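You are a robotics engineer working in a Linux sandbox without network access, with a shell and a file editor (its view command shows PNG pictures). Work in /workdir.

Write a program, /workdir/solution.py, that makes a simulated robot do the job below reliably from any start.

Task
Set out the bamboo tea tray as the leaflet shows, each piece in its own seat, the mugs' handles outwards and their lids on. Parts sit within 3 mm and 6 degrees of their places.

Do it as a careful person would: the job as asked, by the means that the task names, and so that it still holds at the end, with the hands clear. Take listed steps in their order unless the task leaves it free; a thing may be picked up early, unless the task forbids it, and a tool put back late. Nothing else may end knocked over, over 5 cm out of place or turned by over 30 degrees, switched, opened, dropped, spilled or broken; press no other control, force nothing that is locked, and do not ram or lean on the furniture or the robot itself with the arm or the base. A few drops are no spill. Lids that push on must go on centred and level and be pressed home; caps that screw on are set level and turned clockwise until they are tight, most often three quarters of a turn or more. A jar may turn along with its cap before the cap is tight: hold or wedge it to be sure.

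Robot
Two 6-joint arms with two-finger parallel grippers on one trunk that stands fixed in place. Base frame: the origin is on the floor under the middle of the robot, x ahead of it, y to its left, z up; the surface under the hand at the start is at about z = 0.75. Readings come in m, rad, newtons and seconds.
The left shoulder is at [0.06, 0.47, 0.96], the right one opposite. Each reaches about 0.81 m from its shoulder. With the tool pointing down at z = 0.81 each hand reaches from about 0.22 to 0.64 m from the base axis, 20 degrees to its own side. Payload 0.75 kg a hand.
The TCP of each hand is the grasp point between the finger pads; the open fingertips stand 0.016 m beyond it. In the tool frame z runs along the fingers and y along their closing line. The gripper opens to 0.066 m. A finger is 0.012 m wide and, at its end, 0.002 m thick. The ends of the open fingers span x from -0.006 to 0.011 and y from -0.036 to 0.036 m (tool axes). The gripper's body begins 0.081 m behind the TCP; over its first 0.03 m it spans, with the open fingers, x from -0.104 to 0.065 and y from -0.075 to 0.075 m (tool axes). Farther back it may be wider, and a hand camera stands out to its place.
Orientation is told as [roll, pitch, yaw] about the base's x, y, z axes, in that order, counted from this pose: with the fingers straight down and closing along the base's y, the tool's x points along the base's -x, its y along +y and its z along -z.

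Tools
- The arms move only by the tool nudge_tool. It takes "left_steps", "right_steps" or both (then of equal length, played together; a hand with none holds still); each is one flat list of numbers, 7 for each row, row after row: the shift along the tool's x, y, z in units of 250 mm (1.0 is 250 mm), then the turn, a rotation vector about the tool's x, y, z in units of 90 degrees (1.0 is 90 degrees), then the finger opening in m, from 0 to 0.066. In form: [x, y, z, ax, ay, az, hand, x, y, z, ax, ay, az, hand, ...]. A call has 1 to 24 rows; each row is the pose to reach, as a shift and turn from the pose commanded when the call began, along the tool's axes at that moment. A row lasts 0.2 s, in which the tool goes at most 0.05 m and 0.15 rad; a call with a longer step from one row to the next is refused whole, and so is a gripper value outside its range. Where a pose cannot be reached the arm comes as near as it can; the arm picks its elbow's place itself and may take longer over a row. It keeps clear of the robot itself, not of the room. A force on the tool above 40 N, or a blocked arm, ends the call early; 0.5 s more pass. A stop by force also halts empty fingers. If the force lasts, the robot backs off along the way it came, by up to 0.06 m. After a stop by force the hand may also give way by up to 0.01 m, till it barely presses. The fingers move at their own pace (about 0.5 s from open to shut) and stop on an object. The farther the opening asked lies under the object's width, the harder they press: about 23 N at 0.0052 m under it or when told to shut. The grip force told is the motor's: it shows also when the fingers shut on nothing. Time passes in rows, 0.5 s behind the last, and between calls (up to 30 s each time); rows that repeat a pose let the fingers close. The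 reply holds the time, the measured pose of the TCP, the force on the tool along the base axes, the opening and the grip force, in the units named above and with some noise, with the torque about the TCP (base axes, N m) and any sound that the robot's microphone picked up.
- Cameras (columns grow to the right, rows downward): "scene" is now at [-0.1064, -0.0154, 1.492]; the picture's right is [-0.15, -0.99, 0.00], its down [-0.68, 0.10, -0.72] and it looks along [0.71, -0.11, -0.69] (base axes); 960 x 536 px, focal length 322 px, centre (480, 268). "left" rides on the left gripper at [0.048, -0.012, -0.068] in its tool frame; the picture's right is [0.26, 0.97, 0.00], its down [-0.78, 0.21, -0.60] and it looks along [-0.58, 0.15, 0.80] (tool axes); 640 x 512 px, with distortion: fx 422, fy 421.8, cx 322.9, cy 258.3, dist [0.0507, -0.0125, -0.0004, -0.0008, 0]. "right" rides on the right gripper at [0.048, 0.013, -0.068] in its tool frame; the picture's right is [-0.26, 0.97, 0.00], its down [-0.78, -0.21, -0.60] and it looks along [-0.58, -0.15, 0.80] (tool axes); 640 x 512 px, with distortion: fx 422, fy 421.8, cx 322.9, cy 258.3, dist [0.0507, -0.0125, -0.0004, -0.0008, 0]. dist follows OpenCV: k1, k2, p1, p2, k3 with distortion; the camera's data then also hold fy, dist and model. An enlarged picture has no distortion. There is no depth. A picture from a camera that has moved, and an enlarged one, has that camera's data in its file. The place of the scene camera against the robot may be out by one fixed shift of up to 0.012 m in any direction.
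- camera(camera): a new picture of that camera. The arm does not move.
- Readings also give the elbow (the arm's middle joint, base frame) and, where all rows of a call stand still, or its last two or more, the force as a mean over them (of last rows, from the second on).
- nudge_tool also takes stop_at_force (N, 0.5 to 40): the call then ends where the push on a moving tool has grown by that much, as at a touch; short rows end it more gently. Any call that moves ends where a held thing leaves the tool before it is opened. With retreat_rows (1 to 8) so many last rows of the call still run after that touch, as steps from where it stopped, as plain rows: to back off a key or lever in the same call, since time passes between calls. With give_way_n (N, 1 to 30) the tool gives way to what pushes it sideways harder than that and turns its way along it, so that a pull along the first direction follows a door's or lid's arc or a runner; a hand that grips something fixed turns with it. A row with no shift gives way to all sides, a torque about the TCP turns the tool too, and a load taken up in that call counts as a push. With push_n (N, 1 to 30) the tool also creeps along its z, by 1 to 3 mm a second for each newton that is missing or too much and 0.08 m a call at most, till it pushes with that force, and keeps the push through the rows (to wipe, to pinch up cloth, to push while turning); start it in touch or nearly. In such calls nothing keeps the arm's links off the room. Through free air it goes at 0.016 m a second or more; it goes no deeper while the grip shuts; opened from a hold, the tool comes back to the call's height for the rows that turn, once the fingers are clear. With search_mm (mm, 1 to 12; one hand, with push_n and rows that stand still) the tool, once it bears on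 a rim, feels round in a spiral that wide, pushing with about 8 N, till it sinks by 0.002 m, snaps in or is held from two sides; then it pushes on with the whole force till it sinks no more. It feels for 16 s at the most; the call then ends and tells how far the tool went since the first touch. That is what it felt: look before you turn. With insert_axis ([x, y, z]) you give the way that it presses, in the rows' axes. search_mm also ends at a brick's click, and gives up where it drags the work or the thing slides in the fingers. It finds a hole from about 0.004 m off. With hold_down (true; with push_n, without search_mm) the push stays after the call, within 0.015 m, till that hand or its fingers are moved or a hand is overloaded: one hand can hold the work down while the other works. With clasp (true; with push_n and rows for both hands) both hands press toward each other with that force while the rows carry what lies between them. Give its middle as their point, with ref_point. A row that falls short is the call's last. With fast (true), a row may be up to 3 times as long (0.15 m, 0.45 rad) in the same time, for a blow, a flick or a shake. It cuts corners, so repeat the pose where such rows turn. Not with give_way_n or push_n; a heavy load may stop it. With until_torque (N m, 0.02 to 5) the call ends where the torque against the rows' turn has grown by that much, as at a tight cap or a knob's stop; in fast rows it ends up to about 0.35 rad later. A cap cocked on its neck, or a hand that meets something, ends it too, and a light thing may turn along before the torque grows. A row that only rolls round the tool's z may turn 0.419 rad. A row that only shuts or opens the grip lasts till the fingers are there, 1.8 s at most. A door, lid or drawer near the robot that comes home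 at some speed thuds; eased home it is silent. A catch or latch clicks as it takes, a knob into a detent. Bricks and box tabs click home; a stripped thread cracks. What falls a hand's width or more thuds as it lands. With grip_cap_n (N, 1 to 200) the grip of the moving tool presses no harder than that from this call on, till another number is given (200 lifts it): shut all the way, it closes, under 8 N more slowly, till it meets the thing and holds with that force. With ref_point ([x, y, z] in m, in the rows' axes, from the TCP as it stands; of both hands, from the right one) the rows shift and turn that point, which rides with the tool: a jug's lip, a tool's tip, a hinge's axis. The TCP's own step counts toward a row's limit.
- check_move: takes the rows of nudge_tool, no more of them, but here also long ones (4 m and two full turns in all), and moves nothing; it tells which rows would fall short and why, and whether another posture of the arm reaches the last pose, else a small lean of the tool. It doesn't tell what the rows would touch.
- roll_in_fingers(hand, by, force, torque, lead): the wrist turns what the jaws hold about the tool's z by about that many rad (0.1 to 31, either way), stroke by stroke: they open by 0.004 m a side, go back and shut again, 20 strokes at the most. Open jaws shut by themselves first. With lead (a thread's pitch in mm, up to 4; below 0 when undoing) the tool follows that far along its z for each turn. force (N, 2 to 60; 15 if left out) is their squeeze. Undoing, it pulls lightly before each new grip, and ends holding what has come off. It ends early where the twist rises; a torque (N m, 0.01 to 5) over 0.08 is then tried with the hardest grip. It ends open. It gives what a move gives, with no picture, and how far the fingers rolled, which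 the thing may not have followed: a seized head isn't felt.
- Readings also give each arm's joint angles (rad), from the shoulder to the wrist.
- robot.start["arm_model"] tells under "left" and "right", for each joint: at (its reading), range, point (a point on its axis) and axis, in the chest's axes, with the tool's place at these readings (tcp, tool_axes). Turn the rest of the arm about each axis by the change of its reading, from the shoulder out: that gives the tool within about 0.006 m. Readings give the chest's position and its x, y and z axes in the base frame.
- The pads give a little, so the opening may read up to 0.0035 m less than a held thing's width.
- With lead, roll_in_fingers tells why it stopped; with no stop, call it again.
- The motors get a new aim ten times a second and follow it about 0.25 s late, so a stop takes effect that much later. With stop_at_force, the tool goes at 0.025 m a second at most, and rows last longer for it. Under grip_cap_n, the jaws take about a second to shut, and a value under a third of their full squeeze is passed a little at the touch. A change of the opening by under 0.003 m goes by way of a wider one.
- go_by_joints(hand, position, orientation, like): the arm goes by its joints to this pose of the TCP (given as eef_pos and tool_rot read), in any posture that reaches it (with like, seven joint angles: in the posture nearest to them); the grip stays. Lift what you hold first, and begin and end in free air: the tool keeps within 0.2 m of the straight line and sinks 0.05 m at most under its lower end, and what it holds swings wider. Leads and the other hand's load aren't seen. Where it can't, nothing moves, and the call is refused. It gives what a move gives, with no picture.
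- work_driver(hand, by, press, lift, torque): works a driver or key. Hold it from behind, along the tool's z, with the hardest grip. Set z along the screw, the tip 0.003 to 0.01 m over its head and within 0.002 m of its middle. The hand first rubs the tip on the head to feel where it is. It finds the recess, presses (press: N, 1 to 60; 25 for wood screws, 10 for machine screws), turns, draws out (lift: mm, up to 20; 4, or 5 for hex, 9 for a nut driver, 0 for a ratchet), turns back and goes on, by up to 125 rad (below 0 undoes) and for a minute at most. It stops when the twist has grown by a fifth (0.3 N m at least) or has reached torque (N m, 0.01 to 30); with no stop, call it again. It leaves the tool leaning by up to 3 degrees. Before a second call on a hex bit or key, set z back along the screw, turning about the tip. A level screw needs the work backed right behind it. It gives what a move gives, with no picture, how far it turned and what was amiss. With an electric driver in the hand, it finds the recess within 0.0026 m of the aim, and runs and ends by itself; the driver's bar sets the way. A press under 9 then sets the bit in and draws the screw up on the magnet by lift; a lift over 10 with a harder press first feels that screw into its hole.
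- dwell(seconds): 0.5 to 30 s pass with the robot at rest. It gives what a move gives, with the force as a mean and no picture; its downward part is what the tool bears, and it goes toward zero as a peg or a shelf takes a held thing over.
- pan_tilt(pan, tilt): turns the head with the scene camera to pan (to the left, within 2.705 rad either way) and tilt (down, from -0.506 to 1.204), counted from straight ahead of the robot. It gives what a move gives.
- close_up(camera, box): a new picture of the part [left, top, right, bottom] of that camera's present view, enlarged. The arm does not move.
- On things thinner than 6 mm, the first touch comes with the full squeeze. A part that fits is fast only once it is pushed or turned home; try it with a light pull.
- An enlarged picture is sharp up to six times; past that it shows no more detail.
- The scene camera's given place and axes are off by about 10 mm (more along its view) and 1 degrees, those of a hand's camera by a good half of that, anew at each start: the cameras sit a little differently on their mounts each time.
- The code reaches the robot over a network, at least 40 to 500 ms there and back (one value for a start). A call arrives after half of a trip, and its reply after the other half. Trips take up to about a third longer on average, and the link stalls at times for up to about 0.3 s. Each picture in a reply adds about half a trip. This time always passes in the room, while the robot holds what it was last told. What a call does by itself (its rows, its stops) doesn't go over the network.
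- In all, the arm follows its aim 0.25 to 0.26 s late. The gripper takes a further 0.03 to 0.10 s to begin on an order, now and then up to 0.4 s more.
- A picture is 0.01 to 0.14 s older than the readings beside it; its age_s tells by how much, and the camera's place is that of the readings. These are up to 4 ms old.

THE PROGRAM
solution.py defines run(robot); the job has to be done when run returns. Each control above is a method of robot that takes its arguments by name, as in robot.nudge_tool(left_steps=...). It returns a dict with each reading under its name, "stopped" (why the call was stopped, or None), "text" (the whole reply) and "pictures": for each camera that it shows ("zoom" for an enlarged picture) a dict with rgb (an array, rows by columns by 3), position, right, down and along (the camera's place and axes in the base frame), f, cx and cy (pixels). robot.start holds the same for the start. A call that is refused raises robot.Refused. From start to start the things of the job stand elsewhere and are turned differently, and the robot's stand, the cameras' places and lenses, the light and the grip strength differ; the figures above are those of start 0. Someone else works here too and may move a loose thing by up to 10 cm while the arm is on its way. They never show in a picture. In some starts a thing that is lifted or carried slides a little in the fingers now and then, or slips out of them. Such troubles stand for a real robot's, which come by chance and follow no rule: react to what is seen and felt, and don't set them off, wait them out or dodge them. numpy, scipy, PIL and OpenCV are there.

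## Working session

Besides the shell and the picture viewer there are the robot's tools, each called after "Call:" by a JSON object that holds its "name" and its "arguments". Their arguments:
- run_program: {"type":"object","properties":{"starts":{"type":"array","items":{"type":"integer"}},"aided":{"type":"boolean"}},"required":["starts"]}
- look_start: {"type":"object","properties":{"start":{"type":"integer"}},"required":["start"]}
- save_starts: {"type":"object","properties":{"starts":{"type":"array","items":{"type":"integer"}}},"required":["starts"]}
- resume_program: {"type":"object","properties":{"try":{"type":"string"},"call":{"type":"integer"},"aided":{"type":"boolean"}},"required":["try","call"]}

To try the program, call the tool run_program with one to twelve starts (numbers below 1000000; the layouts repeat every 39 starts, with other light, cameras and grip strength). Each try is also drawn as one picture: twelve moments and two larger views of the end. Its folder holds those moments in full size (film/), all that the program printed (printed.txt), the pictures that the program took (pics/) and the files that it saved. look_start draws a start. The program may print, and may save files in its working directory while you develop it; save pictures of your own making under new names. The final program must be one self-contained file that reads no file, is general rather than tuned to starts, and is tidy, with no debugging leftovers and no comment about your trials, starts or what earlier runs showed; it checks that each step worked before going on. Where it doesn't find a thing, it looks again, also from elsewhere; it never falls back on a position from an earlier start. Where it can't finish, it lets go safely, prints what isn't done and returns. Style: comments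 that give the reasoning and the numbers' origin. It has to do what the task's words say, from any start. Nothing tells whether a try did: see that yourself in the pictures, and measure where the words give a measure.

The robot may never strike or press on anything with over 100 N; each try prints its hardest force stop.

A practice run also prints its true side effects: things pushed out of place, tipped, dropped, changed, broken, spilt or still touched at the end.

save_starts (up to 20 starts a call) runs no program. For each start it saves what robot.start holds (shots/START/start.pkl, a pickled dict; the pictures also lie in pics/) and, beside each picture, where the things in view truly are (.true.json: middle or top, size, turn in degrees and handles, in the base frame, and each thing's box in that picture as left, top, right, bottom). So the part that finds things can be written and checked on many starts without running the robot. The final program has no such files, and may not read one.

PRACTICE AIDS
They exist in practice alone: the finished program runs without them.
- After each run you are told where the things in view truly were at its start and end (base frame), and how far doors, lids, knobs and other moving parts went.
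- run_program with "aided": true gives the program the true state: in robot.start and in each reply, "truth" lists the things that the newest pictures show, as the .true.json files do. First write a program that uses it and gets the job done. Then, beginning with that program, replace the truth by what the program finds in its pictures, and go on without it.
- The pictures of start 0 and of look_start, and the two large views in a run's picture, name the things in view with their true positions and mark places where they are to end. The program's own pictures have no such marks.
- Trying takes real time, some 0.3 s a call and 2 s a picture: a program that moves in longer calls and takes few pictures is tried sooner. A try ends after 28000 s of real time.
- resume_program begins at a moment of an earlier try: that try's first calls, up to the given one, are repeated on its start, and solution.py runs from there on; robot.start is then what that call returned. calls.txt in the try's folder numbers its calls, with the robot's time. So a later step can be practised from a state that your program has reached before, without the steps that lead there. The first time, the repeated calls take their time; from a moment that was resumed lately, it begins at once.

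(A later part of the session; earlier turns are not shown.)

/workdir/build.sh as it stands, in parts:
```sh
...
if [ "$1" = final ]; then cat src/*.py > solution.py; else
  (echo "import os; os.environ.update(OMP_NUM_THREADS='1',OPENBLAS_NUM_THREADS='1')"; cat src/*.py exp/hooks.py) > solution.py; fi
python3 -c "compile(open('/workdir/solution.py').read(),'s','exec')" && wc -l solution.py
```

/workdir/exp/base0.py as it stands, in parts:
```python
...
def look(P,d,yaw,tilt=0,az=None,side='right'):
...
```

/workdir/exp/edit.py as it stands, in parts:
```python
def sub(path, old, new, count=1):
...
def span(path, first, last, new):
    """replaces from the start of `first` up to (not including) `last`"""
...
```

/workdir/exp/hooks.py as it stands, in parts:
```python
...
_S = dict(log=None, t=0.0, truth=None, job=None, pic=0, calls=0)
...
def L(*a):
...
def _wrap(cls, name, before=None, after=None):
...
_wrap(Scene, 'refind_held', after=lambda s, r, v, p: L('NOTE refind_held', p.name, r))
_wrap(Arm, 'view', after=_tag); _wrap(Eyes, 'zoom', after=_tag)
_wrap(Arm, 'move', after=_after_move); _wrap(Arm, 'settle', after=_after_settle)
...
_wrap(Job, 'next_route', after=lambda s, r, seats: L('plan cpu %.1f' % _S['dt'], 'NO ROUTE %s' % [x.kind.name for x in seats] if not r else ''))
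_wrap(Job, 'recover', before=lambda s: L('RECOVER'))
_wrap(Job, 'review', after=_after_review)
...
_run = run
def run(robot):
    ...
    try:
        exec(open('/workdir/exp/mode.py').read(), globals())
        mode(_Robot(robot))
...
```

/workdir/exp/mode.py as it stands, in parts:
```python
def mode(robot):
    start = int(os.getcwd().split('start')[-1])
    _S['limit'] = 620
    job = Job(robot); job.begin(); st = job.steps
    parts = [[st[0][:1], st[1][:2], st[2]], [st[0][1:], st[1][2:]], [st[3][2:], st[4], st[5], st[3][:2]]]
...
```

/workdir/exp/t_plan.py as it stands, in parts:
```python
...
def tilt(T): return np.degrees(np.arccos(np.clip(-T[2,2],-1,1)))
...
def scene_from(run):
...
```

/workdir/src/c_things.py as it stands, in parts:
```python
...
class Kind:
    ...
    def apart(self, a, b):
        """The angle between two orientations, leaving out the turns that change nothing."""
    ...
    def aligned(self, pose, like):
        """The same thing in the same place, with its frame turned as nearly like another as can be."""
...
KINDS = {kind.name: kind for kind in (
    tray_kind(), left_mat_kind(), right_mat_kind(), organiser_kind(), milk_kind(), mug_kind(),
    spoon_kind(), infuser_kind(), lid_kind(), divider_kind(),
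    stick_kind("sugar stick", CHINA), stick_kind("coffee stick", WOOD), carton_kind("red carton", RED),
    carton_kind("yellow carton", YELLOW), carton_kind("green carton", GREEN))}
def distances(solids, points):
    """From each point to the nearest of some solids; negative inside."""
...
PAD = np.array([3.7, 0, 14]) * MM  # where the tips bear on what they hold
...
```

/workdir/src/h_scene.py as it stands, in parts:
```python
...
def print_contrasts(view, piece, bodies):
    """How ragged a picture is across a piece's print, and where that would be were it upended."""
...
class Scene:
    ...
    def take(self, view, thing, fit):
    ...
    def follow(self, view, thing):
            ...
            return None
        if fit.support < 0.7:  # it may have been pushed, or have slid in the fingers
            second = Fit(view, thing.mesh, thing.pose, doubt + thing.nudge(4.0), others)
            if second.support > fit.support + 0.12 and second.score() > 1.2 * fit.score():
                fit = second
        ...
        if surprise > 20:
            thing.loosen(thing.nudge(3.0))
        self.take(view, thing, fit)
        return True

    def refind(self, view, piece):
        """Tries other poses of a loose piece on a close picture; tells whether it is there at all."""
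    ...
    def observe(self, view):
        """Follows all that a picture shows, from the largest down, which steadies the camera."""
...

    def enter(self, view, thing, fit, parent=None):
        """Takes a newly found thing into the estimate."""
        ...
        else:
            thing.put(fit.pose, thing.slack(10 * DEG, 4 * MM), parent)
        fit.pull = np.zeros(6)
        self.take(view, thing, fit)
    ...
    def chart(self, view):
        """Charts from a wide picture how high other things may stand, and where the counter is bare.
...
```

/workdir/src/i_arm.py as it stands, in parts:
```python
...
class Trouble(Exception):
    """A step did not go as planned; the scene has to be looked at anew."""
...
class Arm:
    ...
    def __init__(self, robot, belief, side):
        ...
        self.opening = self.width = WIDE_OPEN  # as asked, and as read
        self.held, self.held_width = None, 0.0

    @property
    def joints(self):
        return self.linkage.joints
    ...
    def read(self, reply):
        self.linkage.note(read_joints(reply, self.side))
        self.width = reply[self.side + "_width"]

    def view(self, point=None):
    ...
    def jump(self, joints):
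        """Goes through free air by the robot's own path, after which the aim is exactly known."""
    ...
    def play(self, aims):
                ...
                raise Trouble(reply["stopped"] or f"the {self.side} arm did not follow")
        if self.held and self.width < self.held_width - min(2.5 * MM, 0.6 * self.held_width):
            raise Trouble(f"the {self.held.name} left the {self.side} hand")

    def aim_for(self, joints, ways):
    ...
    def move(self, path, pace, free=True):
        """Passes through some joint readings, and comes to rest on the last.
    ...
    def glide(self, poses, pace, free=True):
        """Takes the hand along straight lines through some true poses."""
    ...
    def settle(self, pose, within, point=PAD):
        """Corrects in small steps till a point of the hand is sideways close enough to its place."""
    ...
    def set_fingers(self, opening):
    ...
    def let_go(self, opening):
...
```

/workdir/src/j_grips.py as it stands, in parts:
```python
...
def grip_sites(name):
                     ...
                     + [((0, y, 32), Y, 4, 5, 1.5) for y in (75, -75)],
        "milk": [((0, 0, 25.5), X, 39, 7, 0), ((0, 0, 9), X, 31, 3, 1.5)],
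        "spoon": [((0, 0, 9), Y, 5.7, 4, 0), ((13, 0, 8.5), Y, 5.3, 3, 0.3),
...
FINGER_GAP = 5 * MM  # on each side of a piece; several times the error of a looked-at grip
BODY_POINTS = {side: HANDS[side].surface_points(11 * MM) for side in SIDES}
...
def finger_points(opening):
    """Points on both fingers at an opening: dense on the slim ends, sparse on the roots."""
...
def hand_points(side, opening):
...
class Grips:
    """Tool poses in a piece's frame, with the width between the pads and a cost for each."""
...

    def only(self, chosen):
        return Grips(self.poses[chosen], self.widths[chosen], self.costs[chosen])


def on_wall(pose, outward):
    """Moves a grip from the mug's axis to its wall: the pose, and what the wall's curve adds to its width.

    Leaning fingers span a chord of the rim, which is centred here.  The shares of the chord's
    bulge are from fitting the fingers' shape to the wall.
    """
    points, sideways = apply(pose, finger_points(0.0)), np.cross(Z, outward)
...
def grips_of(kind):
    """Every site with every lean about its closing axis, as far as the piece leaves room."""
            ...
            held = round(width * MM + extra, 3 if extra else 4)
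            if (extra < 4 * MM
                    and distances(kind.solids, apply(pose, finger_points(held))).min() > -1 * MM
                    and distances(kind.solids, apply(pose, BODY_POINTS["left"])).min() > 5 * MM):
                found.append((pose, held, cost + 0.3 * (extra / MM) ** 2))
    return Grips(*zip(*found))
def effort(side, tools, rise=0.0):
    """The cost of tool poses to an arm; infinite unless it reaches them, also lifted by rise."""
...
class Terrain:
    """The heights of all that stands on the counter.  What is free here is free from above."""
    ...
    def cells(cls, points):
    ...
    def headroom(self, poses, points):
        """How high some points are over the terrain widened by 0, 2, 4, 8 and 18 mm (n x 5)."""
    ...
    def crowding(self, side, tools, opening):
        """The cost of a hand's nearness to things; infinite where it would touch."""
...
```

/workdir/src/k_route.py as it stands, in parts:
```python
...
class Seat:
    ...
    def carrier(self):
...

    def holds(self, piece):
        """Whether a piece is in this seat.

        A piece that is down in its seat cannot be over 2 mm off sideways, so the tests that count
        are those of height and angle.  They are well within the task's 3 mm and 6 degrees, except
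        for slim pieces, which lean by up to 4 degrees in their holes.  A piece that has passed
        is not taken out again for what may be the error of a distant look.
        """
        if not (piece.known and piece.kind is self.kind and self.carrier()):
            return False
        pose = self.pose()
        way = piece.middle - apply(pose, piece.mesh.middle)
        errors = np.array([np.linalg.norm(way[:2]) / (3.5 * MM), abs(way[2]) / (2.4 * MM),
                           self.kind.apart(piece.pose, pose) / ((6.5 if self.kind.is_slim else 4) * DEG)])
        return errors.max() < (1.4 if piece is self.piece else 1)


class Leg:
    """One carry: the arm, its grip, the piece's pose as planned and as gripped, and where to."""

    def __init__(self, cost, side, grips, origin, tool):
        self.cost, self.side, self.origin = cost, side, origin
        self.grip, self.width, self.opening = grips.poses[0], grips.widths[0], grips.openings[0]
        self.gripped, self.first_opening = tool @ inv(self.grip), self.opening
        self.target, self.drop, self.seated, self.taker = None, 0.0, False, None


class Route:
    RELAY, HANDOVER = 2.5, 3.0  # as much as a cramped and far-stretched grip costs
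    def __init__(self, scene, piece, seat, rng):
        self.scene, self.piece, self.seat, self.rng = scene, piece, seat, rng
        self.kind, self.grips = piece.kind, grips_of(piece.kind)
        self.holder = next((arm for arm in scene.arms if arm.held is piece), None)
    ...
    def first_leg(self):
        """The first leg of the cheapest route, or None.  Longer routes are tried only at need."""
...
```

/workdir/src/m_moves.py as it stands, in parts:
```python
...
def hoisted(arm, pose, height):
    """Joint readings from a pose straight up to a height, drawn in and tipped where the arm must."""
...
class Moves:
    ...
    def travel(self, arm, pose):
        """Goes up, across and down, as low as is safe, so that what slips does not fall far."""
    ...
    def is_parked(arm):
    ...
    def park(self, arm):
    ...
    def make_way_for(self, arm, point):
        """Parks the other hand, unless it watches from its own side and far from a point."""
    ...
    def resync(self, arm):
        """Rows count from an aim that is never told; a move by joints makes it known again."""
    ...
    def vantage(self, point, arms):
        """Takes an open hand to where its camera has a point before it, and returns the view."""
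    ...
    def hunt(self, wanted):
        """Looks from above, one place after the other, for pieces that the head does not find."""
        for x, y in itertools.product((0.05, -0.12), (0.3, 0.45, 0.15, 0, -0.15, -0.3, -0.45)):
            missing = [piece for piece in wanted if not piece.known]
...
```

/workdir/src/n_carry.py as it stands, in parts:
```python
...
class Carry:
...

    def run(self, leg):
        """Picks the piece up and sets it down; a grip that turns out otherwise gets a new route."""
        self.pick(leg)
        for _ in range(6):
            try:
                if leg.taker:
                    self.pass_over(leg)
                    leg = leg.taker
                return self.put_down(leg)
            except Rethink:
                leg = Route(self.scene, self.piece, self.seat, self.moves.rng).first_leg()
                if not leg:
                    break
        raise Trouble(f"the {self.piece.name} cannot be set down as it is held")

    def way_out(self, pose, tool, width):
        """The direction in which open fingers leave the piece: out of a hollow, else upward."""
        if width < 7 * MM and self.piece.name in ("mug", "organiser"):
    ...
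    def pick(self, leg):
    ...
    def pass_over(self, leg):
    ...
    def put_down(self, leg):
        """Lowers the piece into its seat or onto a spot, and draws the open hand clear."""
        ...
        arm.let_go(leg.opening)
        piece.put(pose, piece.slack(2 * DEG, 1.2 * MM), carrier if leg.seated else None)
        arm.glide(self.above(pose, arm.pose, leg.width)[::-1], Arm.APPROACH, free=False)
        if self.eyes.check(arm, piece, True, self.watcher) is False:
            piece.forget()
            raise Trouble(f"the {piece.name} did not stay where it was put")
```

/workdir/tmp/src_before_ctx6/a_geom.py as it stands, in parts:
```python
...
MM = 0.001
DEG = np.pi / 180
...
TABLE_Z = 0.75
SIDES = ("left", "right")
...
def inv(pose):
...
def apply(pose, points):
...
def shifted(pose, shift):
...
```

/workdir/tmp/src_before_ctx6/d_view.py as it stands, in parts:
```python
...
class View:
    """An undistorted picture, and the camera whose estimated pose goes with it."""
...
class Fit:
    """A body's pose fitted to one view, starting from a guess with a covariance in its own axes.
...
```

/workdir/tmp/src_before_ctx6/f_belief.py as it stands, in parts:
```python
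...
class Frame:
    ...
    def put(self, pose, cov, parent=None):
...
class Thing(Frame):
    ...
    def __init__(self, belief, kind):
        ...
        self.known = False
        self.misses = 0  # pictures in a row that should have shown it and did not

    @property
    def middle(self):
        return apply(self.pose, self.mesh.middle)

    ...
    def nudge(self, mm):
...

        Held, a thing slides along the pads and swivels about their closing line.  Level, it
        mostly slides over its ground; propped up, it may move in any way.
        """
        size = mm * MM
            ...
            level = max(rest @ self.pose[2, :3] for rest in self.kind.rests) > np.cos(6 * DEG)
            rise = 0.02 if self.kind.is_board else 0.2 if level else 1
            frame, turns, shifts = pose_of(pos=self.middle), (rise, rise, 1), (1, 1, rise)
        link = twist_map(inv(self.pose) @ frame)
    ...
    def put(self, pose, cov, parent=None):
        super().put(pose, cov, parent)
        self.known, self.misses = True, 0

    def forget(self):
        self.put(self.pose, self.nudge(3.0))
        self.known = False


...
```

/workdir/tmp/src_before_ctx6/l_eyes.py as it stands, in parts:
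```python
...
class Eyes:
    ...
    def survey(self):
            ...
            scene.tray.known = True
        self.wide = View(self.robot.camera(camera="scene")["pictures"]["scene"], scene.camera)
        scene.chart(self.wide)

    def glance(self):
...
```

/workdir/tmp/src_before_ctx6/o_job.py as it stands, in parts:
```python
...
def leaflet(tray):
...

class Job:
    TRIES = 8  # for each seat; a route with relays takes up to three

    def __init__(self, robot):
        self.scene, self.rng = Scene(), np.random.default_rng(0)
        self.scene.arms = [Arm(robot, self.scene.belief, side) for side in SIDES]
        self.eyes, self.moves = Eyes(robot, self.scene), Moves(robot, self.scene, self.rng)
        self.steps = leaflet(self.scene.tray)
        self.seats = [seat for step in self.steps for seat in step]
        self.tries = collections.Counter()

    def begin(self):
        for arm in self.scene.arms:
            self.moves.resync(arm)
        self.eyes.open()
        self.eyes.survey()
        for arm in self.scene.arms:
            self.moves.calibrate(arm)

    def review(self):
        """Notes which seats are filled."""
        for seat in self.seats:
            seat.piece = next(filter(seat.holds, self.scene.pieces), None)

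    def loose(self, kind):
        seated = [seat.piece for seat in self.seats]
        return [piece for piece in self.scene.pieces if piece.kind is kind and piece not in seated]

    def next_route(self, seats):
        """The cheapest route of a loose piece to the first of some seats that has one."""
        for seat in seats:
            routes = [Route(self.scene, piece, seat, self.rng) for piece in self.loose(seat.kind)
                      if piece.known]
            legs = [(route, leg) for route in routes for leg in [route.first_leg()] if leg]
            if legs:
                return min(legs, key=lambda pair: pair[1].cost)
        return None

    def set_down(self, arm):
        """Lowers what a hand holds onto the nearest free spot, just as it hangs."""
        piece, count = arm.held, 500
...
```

```bash
cd /workdir
python3 - <<'E'
exec(open('/workdir/exp/edit.py').read())
# --- things: lodged, print seen, failed grips
sub('f_belief.py','''        self.misses = 0  # pictures in a row that should have shown it and did not
''','''        self.misses = 0  # pictures in a row that should have shown it and did not
        self.lodged = False  # down in its seat, which leaves it little play
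        self.print_seen = False
        self.failed_grips = []
''')
sub('f_belief.py','''        Held, a thing slides along the pads and swivels about their closing line.  Level, it
        mostly slides over its ground; propped up, it may move in any way.
''','''        Held, a thing slides along the pads and swivels about their closing line.  Level or
        seated, it mostly slides over its ground; propped up, it may move in any way.
''')
sub('f_belief.py','''            rise = 0.02 if self.kind.is_board else 0.2 if level else 1
''','''            rise = 0.02 if self.kind.is_board else 0.2 if level or self.lodged else 1
''')
sub('f_belief.py','''        self.known, self.misses = True, 0

    def forget(self):
        self.put(self.pose, self.nudge(3.0))
        self.known = False
''','''        self.known, self.misses, self.lodged = True, 0, False

    def forget(self):
        self.put(self.pose, self.nudge(3.0))
        self.known = self.print_seen = False
''')
sub('h_scene.py','''        if fit.support < 0.7:  # it may have been pushed, or have slid in the fingers
            second = Fit(view, thing.mesh, thing.pose, doubt + thing.nudge(4.0), others)
''','''        push = thing.nudge(1.5 if thing.lodged and thing.name != "mug" else 4.0)
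        if fit.support < 0.7:  # it may have been pushed, or have slid in the fingers
            second = Fit(view, thing.mesh, thing.pose, doubt + push, others)
''')
sub('h_scene.py','''            thing.loosen(thing.nudge(3.0))
        self.take(view, thing, fit)
        return True
''','''            thing.loosen(0.6 * push)
        self.take(view, thing, fit)
        if thing.kind.inked is not None and not thing.print_seen and not thing.lodged:
            self.read_print(view, thing, others)
        return True

    @staticmethod
    def read_print(view, piece, others):
        """Tells top from foot.  The print's contrast is 0.07 or more, a plain face's under 0.035."""
        contrasts = print_contrasts(view, piece, [piece] + others)
        piece.print_seen = max(contrasts) > 2.5 * min(contrasts) + 0.03
        if piece.print_seen and contrasts[1] > contrasts[0]:
            piece.put(piece.pose @ piece.kind.upended, piece.nudge(1.0), piece.parent)
''')
sub('h_scene.py','''            thing.put(fit.pose, thing.slack(10 * DEG, 4 * MM), parent)
''','''            thing.put(fit.pose, thing.slack(10 * DEG, 4 * MM))
            thing.print_seen = False
''')
sub('h_scene.py','def enter(self, view, thing, fit, parent=None):','def enter(self, view, thing, fit):')
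# --- arm clock
sub('i_arm.py','''        self.held, self.held_width = None, 0.0

    @property''','''        self.held, self.held_width = None, 0.0
        self.time = 0.0

    @property''')
sub('i_arm.py','''        self.width = reply[self.side + "_width"]
''','''        self.width, self.time = reply[self.side + "_width"], reply["time"]
''')
sub('i_arm.py','''        if self.held and self.width < self.held_width - min(2.5 * MM, 0.6 * self.held_width):
            raise Trouble(f"the {self.held.name} left the {self.side} hand")
''','''        if self.has_lost_it():
            raise Trouble(f"the {self.held.name} left the {self.side} hand")

    def has_lost_it(self):
        """A piece that swivels between the pads changes their width too, but not by so much."""
        return self.held and self.width < min(0.4 * self.held_width, self.held_width - 1 * MM)
''')
# --- shunned grips
sub('j_grips.py','''    def only(self, chosen):
        return Grips(self.poses[chosen], self.widths[chosen], self.costs[chosen])
''','''    def only(self, chosen):
        return Grips(self.poses[chosen], self.widths[chosen], self.costs[chosen])

    def shunning(self, failed):
        """The same grips, with those dearer that are like some that have failed."""
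        extra = sum(np.exp(-np.sum((self.poses - pose)[:, :3, :3] ** 2, axis=(1, 2)) / 0.5
                           - np.sum(((self.poses - pose)[:, :3] @ np.append(PAD, 1)) ** 2, axis=1) / 0.015 ** 2)
                    for pose in failed)
        return Grips(self.poses, self.widths, self.costs + 1.5 * extra)
''')
sub('k_route.py','self.kind, self.grips = piece.kind, grips_of(piece.kind)','self.kind, self.grips = piece.kind, grips_of(piece.kind).shunning(piece.failed_grips)')
span('k_route.py','    def holds(self, piece):','class Leg:','''    def holds(self, piece):
        """Whether a piece is in this seat.

        A piece that is down in its seat cannot be over 2 mm off sideways, so the tests that count
        are those of height and angle.  They are well within the task's 3 mm and 6 degrees, except
        for slim pieces, which lean by up to 4 degrees in their holes.  A piece that has passed
        is not taken out again for what may be the error of a distant look.
        """
        if not (piece.known and piece.kind is self.kind and self.carrier()):
            return False
        pose = self.pose()
        way = piece.middle - apply(pose, piece.mesh.middle)
        errors = np.array([np.linalg.norm(way[:2]) / (3.5 * MM), abs(way[2]) / (2.4 * MM),
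                           self.kind.apart(piece.pose, pose) / ((6.5 if self.kind.is_slim else 4) * DEG)])
        return errors.max() < (1.3 if piece is self.piece else 1)

    def lodge(self):
        """Ties its piece to the carrier.  A glimpse past other things can lead an estimate astray;
        that is undone here, and left for the last inspection to decide."""
        piece = self.piece
        if not self.holds(piece):
            piece.put(self.pose(), piece.slack(1.5 * DEG, 0.8 * MM), self.carrier())
        elif piece.parent is not self.carrier():
            piece.put(piece.pose, piece.slack(1.5 * DEG, 0.8 * MM), self.carrier())
        piece.lodged = True


''')
# --- carry
span('n_carry.py','    def run(self, leg):','    def way_out','''    def run(self, leg):
        """Picks the piece up and sets it down; a grip that turns out otherwise gets a new route."""
        if not self.moves.arms[leg.side].held:
            self.pick(leg)
        for _ in range(6):
            try:
                if leg.taker:
                    self.pass_over(leg)
                    leg = leg.taker
                return self.put_down(leg)
            except Rethink:
                leg = Route(self.scene, self.piece, self.seat, self.moves.rng).first_leg()
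                if not leg:
                    break
        raise Trouble(f"the {self.piece.name} cannot be set down as it is held")

''')
sub('n_carry.py','''        piece.put(pose, piece.slack(2 * DEG, 1.2 * MM), carrier if leg.seated else None)
''','''        piece.put(pose, piece.slack(2 * DEG, np.array([1.2, 1.2, 1.2 + 0.3 * leg.drop / MM]) * MM),
                  carrier if leg.seated else None)
''')
sub('l_eyes.py','''        self.wide = View(self.robot.camera(camera="scene")["pictures"]["scene"], scene.camera)
        scene.chart(self.wide)
''','''        if not any(arm.held for arm in scene.arms):  # else an arm hides part of the counter
            self.wide = View(self.robot.camera(camera="scene")["pictures"]["scene"], scene.camera)
            scene.chart(self.wide)
''')
span('o_job.py','class Job:',None,'''class Job:
    TRIES = 12  # for each seat; a route with relays takes up to three
    TIME = 8000  # seconds, some four times what the job takes
    PULL = 40 * MM  # of the 50 mm by which a thing may end out of place

    def __init__(self, robot):
        self.scene, self.rng = Scene(), np.random.default_rng(0)
        self.arms = self.scene.arms = [Arm(robot, self.scene.belief, side) for side in SIDES]
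        self.eyes, self.moves = Eyes(robot, self.scene), Moves(robot, self.scene, self.rng)
        self.steps = leaflet(self.scene.tray)
        self.seats = [seat for step in self.steps for seat in step]
        self.tries = collections.Counter()

    def attempt(self, action, *args):
        """Does something, and tells whether that went without trouble."""
        try:
            action(*args)
        except Rethink:
            pass
        except Trouble:
            self.recover()
            return False
        return True

    def begin(self):
        for arm in self.arms:
            self.moves.resync(arm)
        self.eyes.open()
        self.eyes.survey()
        for arm in self.arms:
            self.attempt(self.moves.calibrate, arm)
        for _ in range(3):
            self.attempt(self.draw_tray_nearer)

    def draw_tray_nearer(self):
        """Beyond x = 0.48 the tray's far seats are at the very end of the arms' reach.

        It is pinched by the rib between the spoons' grooves.  A piece that lies before it is
        touched so low that it slides along.
        """
        tray, home = self.scene.tray, self.scene.home
        pull = min(self.PULL - np.linalg.norm((home - tray.pose[:3, 3])[:2]), tray.pose[0, 3] - 0.44)
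        if home[0] < 0.47 or pull < 12 * MM:
            return
        grips, terrain = grips_of(tray.kind), Terrain(self.scene)
        tools = tray.pose @ grips.poses
        costs = np.array([effort(side, tools, 40 * MM) + effort(side, shifted(tools, -pull * X), 40 * MM)
                          + terrain.crowding(side, tools, grips.openings[0]) for side in SIDES])
        if not np.isfinite(costs.min()):
            return
        side, grip = np.unravel_index(np.argmin(costs), costs.shape)
        arm = self.arms[side]
        self.moves.make_way_for(arm, tray.middle)
        arm.opening = grips.openings[grip]
        self.moves.travel(arm, shifted(tools[grip], 40 * MM * Z))
        if not self.eyes.glance():
            raise Trouble("something has been moved")
        for height in (12 * MM, 0):
            self.eyes.check(arm, tray)
            arm.glide([shifted(tray.pose @ grips.poses[grip], height * Z)], 2 * Arm.CREEP, free=False)
        arm.settle(tray.pose @ grips.poses[grip], 1 * MM)
        arm.set_fingers(0)
        if arm.width > grips.widths[grip] - 6 * MM:
            held = inv(arm.pose) @ tray.pose
            arm.glide([shifted(arm.pose, -pull * X)], Arm.CREEP, free=False)
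            way = (arm.pose @ held - tray.pose)[:3, 3] * [1, 1, 0]
            tray.put(shifted(tray.pose, way), tray.nudge(5.0))
        arm.let_go(grips.openings[grip])
        arm.glide([shifted(arm.pose, 30 * MM * Z)], Arm.APPROACH)
        self.eyes.check(arm, tray)
        self.recover()

    def review(self):
        """Notes which seats are filled.  A mug can still be turned, till it carries something."""
        for seat in self.seats:
            piece = seat.piece
            loaded = any(other.piece for other in self.seats if other.base is seat)
            if not (piece and piece.lodged and seat.carrier() and (piece.name != "mug" or loaded)):
                seat.piece = next(filter(seat.holds, self.scene.pieces), None)
                if piece:
                    piece.lodged = False
            if seat.piece:
                seat.lodge()

    def loose(self, kind):
        seated = [seat.piece for seat in self.seats]
        return [piece for piece in self.scene.pieces if piece.kind is kind and piece not in seated]

    def next_route(self, seats):
        """The cheapest route of a loose piece to the first of some seats that has one."""
        held = [arm.held for arm in self.arms if arm.held]
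        for seat in seats:
            routes = [Route(self.scene, piece, seat, self.rng) for piece in self.loose(seat.kind)
                      if piece.known and (not held or piece in held)]
            legs = [(route, leg) for route in routes for leg in [route.first_leg()] if leg]
            if legs:
                return min(legs, key=lambda pair: pair[1].cost)
        return None

    def set_down(self, arm):
        """Lowers what a hand holds onto the nearest free spot, just as it hangs, and lets go."""
        piece, count = arm.held, 500
        terrain, hand = Terrain(self.scene, [piece]), hand_points(arm.side, 0.03)
        points = np.vstack([apply(inv(arm.pose) @ piece.pose, piece.kind.skin), hand[::4]])
        shifts = self.rng.normal(0, 0.12, (count, 3))
        shifts[:, 2] = TABLE_Z + 2 * MM - apply(arm.pose, points)[:, 2].min()
        tools = shifted(np.tile(arm.pose, (count, 1, 1)), shifts)
        cost = effort(arm.side, tools, 40 * MM) + 10 * np.linalg.norm(shifts, axis=1)
        cost[terrain.headroom(tools, points)[:, 4] < 0] = np.inf
        cost[~self.scene.open_ground.ravel()[terrain.cells(tools[:, :3, 3])]] = np.inf
        if np.isfinite(cost.min()):
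            self.moves.make_way_for(arm, tools[np.argmin(cost), :3, 3])
            self.moves.travel(arm, shifted(tools[np.argmin(cost)], 30 * MM * Z))
            arm.glide([tools[np.argmin(cost)]], 2 * Arm.CREEP, free=False)
            self.release(arm)

    @staticmethod
    def release(arm):
        if arm.held:
            arm.held.forget()
        arm.let_go(max(arm.opening, max(arm.width, arm.held_width * bool(arm.held)) + 2 * FINGER_GAP))

    def back_off(self, arm):
        """Lifts a hand clear of the deepest seat, and parks it unless it still holds a piece."""
        if not arm.held or arm.has_lost_it():
            self.release(arm)
        if not self.moves.is_parked(arm):
            arm.move(hoisted(arm, arm.pose, min(arm.pose[2, 3] + 0.06, 0.92)), Arm.APPROACH, free=False)
        if not arm.held:
            return self.moves.park(arm)
        arm.held.loosen(arm.held.nudge(3.0))
        with contextlib.suppress(arm.robot.Refused):
            arm.jump(arm.joints - [0, 0.03, 0, 0, 0, 0])
        if self.eyes.check(arm, arm.held) is False:
            self.set_down(arm)
            self.moves.park(arm)

    def recover(self):
        """After trouble: backs both hands off and looks at everything anew."""
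        for arm in sorted(self.arms, key=lambda arm: bool(arm.held)):
            for _ in range(3):
                with contextlib.suppress(Trouble):
                    self.back_off(arm)
                    break
        self.eyes.survey()

    def empty_hands(self):
        for arm in self.arms:
            if arm.held:
                self.attempt(self.set_down, arm)
        self.recover()

    def work(self):
        """Fills the seats in the leaflet's order, as far as they can be filled."""
        while max(arm.time for arm in self.arms) < self.TIME:
            self.review()
            wanted = [[seat for seat in step
                       if not seat.piece and seat.carrier() and self.tries[seat] < self.TRIES]
                      for step in self.steps]
            seats = next(filter(None, wanted), None)
            if not seats:
                return
            found = self.next_route(seats)
            if not found:
                self.tries.update(3 * seats)
                self.empty_hands()
                self.attempt(self.moves.hunt, [piece for seat in seats for piece in self.loose(seat.kind)])
                continue
            route, leg = found
            self.tries[route.seat] += 1
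            if not self.attempt(Carry(self.moves, self.eyes, route).run, leg):
                route.piece.failed_grips.append(leg.grip)
                if route.holder:  # twice in trouble with the same hold
                    self.empty_hands()

    def inspect(self):
        """Looks over the tray from all sides, and gives up the pieces that most looks miss in their seats."""
        votes, views = collections.Counter(), []
        for x, y in ((70, 127), (75, 30), (75, -35), (60, -128), (-62, -96), (-50, 0), (-62, 96)):
            view = self.moves.vantage(apply(self.scene.tray.pose, np.array([x, y, 40]) * MM), self.arms)
            if view:
                views.append(view)
                for seat in self.seats:
                    if seat.piece:
                        seat.piece.misses = 0
                        seat.piece.loosen(seat.piece.nudge(1.0))
                verdicts = self.scene.observe(view)
                for seat in self.seats:
                    if verdicts.get(seat.piece) or seat.piece and seat.piece.misses:
                        votes[seat] += 1 if verdicts[seat.piece] and seat.holds(seat.piece) else -1
                        seat.lodge()
        for seat in self.seats[::-1]:
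            if votes[seat] < 0 and not any(other.piece for other in self.seats if other.base is seat):
                seat.piece.forget()
                seat.piece = None
        self.recover()

    def finish(self):
        """Leaves the hands empty and clear, and tells what is not done."""
        if any(arm.held for arm in self.arms):
            self.empty_hands()
        for arm in self.arms:
            if not self.moves.is_parked(arm):
                self.attempt(self.moves.park, arm)
        self.review()
        for seat in self.seats:
            if not seat.piece:
                print(f"Not done: a {seat.kind.name} is not in its seat.")


def run(robot):
    job = Job(robot)
    try:
        job.begin()
    except Trouble as trouble:
        print(f"Nothing is done: {trouble}.")
        return
    for _ in range(3):
        job.work()
        if job.attempt(job.inspect) and all(seat.piece for seat in job.seats):
            break
        job.tries.clear()
    job.finish()
''')
sub('j_grips.py','''        "milk": [((0, 0, 25.5)''','''        "tray": [((x, 0, 15), Y, 31.4, 2, 0) for x in (-88, -60)],
        "milk": [((0, 0, 25.5)''')
E
grep -n "def grips_of" -A18 src/j_grips.py | head -5; cat exp/t_plan.py
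```

```text
111:def grips_of(kind):
112-    """Every site with every lean about its closing axis, as far as the piece leaves room."""
113-    found = []
114-    for point, axis, width, depth, cost in grip_sites(kind.name):
115-        # For a piece that is alike when turned half round, half the leans say all.
# t_plan.py run... : plays the whole job on the surveyed scene, by teleporting, and prints the routes
exec(open('/workdir/exp/dev.py').read(),globals()); src(*sorted(f[:-3] for f in os.listdir('/workdir/src') if f.endswith('.py')))
cv2.setNumThreads(1); np.set_printoptions(precision=0,suppress=True,linewidth=200)
def tilt(T): return np.degrees(np.arccos(np.clip(-T[2,2],-1,1)))
def legtext(l): return '%s%.1f w%.0f %.0f>%.0f%s'%(l.side[0].upper(),l.cost,l.width*1e3,tilt(l.gripped@l.grip),tilt(l.target@l.grip),(' H '+legtext(l.taker)) if l.taker else (' d%.0f'%(l.drop*1e3) if l.drop else '') if l.seated else ' relay')
def scene_from(run):
    d=pickle.load(open('/workdir/runs/%s/survey.pkl'%run,'rb'))
    f='/workdir/runs/%s/calibrated.pkl'%run
    c=pickle.load(open(f,'rb')) if os.path.exists(f) else d
    sc=Scene(); sc.home=d['home']; sc.clutter,sc.suspected,sc.open_ground=(np.kron(x,np.ones((3,3),x.dtype)) for x in (d['clutter'],d.get('suspected',d['clutter']),d['ground']))
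    for t,(n,k,p) in zip(sc.boards+sc.pieces,d['things']):
        if k: t.put(p,np.eye(6)*1e-8)
    return sc
def job_from(run):
    job=Job.__new__(Job); job.scene=sc=scene_from(run); job.steps=leaflet(sc.tray); job.seats=[s for st in job.steps for s in st]; job.rng=np.random.default_rng(0); return job
if __name__=='__main__':
  ims=[]
  for run in sys.argv[1:]:
    job=job_from(run); sc=job.scene; sc.tray.local[0,3]-=float(os.environ.get('PULL',0))*MM; out=[]; t0=time.time(); dead=set(); print('==',run,sc.home[:2]*1e3)
    for k in range(60):
        job.review()
        seats=next(filter(None,[[s for s in st if not s.piece and s.carrier() and s not in dead] for st in job.steps]),None)
        if not seats: break
        f=job.next_route(seats)
        if not f:
            out.append('NONE '+str([s.kind.name for s in seats])); dead|=set(seats)
            for s in seats:
                for p in sc.pieces:
                    if p.kind is s.kind and p not in [x.piece for x in job.seats]:
                        if not p.known: print('  unknown',p.name); continue
                        r=Route(sc,p,s,job.rng); g=r.grips; st=p.pose@r.likes
                        print('  ',p.name,p.middle*1e3,'tilt %.0f'%np.degrees(np.arccos(p.pose[2,2])),'seat',s.pose()[:3,3]*1e3,*['%s pick %d/%d seat %d/%d'%(side[0],np.isfinite(r.rate(side,g,st,0.04)).sum(),np.isfinite(effort(side,st[:,None]@g.poses,0.04)).sum(),np.isfinite(r.to_seat(side,g)).sum(),np.isfinite(effort(side,r.goals[:,None]@g.poses,s.depth+0.015)).sum()) for side in SIDES])
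            h=Terrain(sc).levels[:,0].reshape(Terrain.SHAPE)[125:475,100:800][::-1,::-1]; im=cv2.applyColorMap(np.uint8(np.clip((h-0.75)*1700,0,255)),cv2.COLORMAP_TURBO); cv2.putText(im,run,(3,14),0,0.5,(255,255,255))
            if len(dead)==len(seats): ims.append(im)
            continue
        r,l=f; out.append(r.piece.name[:3]+':'+legtext(l)); l=l.taker or l
        r.piece.put(l.target,np.eye(6)*1e-8,r.seat.carrier() if l.seated else None)
    if os.environ.get('V'): print(' | '.join(out),'%.0fs'%(time.time()-t0))
  if ims: sheet('/workdir/tmp/a.png',ims,1500)
```

```bash
cd /workdir && python3 - <<'E'
exec(open('/workdir/exp/edit.py').read())
sub('j_grips.py','''            if (extra < 4 * MM
                    and distances(kind.solids, apply(pose, finger_points(held))).min() > -1 * MM
                    and distances(kind.solids, apply(pose, BODY_POINTS["left"])).min() > 5 * MM):
''','''            deepest = 5 * MM if kind.is_board else 1 * MM  # a board's solids leave out its grooves
            if (extra < 4 * MM
                    and distances(kind.solids, apply(pose, finger_points(held))).min() > -deepest
                    and distances(kind.solids, apply(pose, BODY_POINTS["left"])).min() > 5 * MM):
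''')
sub('j_grips.py','''    def shunning(self, failed):
        """The same grips, with those dearer that are like some that have failed."""
        extra = sum(np.exp(-np.sum((self.poses - pose)[:, :3, :3] ** 2, axis=(1, 2)) / 0.5
                           - np.sum(((self.poses - pose)[:, :3] @ np.append(PAD, 1)) ** 2, axis=1) / 0.015 ** 2)
                    for pose in failed)
        return Grips(self.poses, self.widths, self.costs + 1.5 * extra)
''','''    def shunning(self, tried):
        """The same grips, dearer within some 30 degrees and 15 mm of those tried in vain."""
        costs = self.costs.copy()
        for pose in tried:
            change = (self.poses - pose)[:, :3]
            costs += 1.5 * np.exp(-2 * np.sum(change[..., :3] ** 2, axis=(1, 2))
                                  - np.sum((change @ np.append(PAD, 1) / (15 * MM)) ** 2, axis=1))
        return Grips(self.poses, self.widths, costs)
''')
sub('k_route.py','piece.failed_grips','piece.tried_grips')
sub('f_belief.py','self.failed_grips = []','self.tried_grips = []  # since it was last set down as planned')
sub('k_route.py','''            piece.put(self.pose(), piece.slack(1.5 * DEG, 0.8 * MM), self.carrier())
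        elif''','''            piece.put(self.kind.aligned(self.pose(), piece.pose), piece.slack(1.5 * DEG, 0.8 * MM),
                      self.carrier())
        elif''')
sub('n_carry.py','''        piece = self.piece
        arm.set_fingers(0)
''','''        piece = self.piece
        piece.tried_grips.append(leg.grip)
        arm.set_fingers(0)
''')
sub('n_carry.py','''            raise Trouble(f"the {piece.name} did not stay where it was put")
''','''            raise Trouble(f"the {piece.name} did not stay where it was put")
        if not leg.seated:
            piece.tried_grips.clear()
''')
sub('o_job.py','''            if not self.attempt(Carry(self.moves, self.eyes, route).run, leg):
                route.piece.failed_grips.append(leg.grip)
                if route.holder:  # twice in trouble with the same hold
                    self.empty_hands()
''','''            if not self.attempt(Carry(self.moves, self.eyes, route).run, leg) and route.holder:
                self.empty_hands()  # twice in trouble with the same hold
''')
sub('o_job.py','''        arm.let_go(max(arm.opening, max(arm.width, arm.held_width * bool(arm.held)) + 2 * FINGER_GAP))
''','''        arm.let_go(arm.width + 2 * FINGER_GAP)
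''')
sub('o_job.py','''        if not arm.held or arm.has_lost_it():
            self.release(arm)
''','''        if arm.has_lost_it() or not arm.held and not arm.opening:
            self.release(arm)
''')
sub('o_job.py','''        votes, views = collections.Counter(), []
''','''        votes = collections.Counter()
''')
sub('o_job.py','''                views.append(view)
''','')
sub('o_job.py','''                seat.piece = None
        self.recover()
''','''                seat.piece = None
        self.recover()
        return votes
''')
sub('m_moves.py','''        """Looks from above, one place after the other, for pieces that the head does not find."""
''','''        """Looks from close by at some pieces, and over the whole counter for those not found."""
        for piece in wanted:
            view = piece.known and self.vantage(piece.middle, self.scene.arms)
            if view:
                self.scene.observe(view)
                self.scene.refind(view, piece)
''')
sub('exp/hooks.py','''_wrap(Job, 'recover',''','''_wrap(Job, 'inspect', before=lambda s: L('NOTE inspect'), after=lambda s, v: L('NOTE votes', ' '.join('%s%+d' % (x.kind.name[:3], v[x]) for x in s.seats)))
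_wrap(Job, 'draw_tray_nearer', after=lambda s, r: L('NOTE tray', (s.scene.tray.pose[:3, 3] - s.scene.home) * 1e3))
_wrap(Job, 'set_down', before=lambda s, a: L('NOTE set_down', a.held.name))
_wrap(Job, 'recover',''')
sub('exp/hooks.py','''_wrap(Arm, 'view', after=_tag)''','''_rp = Scene.read_print
def _read_print(view, piece, others):
    z = piece.pose[:3, 2].copy(); _rp(view, piece, others)
    if z @ piece.pose[:3, 2] < 0: L('NOTE upended', piece.name)
Scene.read_print = staticmethod(_read_print)
_wrap(Arm, 'view', after=_tag)''')
sub('exp/t_plan.py',"job.rng=np.random.default_rng(0); return job","job.rng=np.random.default_rng(0); job.arms=[]; return job")
open('exp/mode.py','w').write('''def mode(robot):
    _S['limit'] = 3300
    _run(robot)
''')
E
./build.sh dev && cat > /tmp/t.py <<'E'
exec(open('/workdir/exp/t_plan.py').read().split("if __name__")[0])
g=grips_of(KINDS['tray']); print(len(g.costs))
for run in ('008_start0','008_start5','014_start3','014_start11'):
    sc=scene_from(run); tr=Terrain(sc); tools=sc.tray.pose@g.poses
    c=np.array([effort(s,tools,.04)+effort(s,shifted(tools,-.04*X),.04)+tr.crowding(s,tools,g.openings[0]) for s in SIDES])
    i,j=np.unravel_index(c.argmin(),c.shape); print(run,np.isfinite(c).sum(),i,c.min(),tilt(tools[j]),apply(g.poses[j],PAD)*1e3)
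E
python3 /tmp/t.py; PULL=40 V=1 python3 exp/t_plan.py 008_start5 008_start7 | cut -c1-900
```

```text
3218 solution.py
20
008_start0 8 0 1.740915559969772 20.01496673614284 [-88.   0.  16.]
008_start5 10 0 0.5169490244455947 10.029594340901138 [-88.   0.  16.]
014_start3 20 1 0.3292697929033571 0.009521249683907912 [-60.   0.  16.]
014_start11 20 0 1.3342063378169182 10.013993361610492 [-88.   0.  16.]
== 008_start5 [587.  84.]
org:R11.5 w4 31>40 H L0.0 w4 38>40 | cof:R5.1 w12 20>40 H L0.0 w12 30>50 | cof:R5.4 w12 50>40 H L0.0 w12 40>30 | sug:L1.9 w12 50>50 | sug:R5.1 w12 50>40 H L0.0 w12 30>20 | div:R5.8 w4 30>40 H L0.0 w4 30>40 | div:R6.0 w4 19>40 H L0.0 w4 30>50 | mil:R2.1 w39 18>40 | mil:R0.6 w39 29>30 | red:R5.1 w43 10>10 relay | red:L1.9 w43 40>40 d22 | yel:R5.1 w43 11>10 relay | yel:L2.3 w43 50>50 d22 | gre:R6.7 w43 30>30 relay | gre:L3.5 w43 60>60 d15 | spo:L0.7 w6 32>0 | spo:L5.7 w7 30>30 relay | spo:L1.4 w5 10>10 | mug:L1.1 w5 30>30 | mug:L1.6 w5 30>30 | inf:L0.5 w56 30>30 | inf:L0.0 w56 0>0 | lid:L0.4 w16 15>30 | lid:L0.3 w16 20>20 18s
== 008_start7 [520.   1.]
org:R4.9 w6 20>40 | cof:R5.1 w12 20>40 H L0.0 w12 30>50 | cof:R5.2 w12 20>40 H L0.0 w12 30>50 | sug:R2.0 w12 50>50 | sug:R5.1 w12 50>40 H L0.0 w12 30>20 | div:R3.6 w4 49>50 d8 | div:R1.5 w4 38>40 | mil:R0.3 w39 20>20 | mil:R0.1 w39 10>10 | red:L1.8 w43 40>40 d22 | yel:R2.9 w27 50>50 | gre:R1.3 w27 40>40 | spo:L0.9 w5 10>10 | spo:L5.0 w6 19>20 relay | spo:R0.8 w5 10>10 | mug:L1.3 w5 30>30 | mug:L0.6 w5 9>10 | inf:L1.0 w56 30>30 | inf:L0.0 w56 0>0 | lid:L0.7 w16 30>30 | lid:L0.0 w16 0>0 12s
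```

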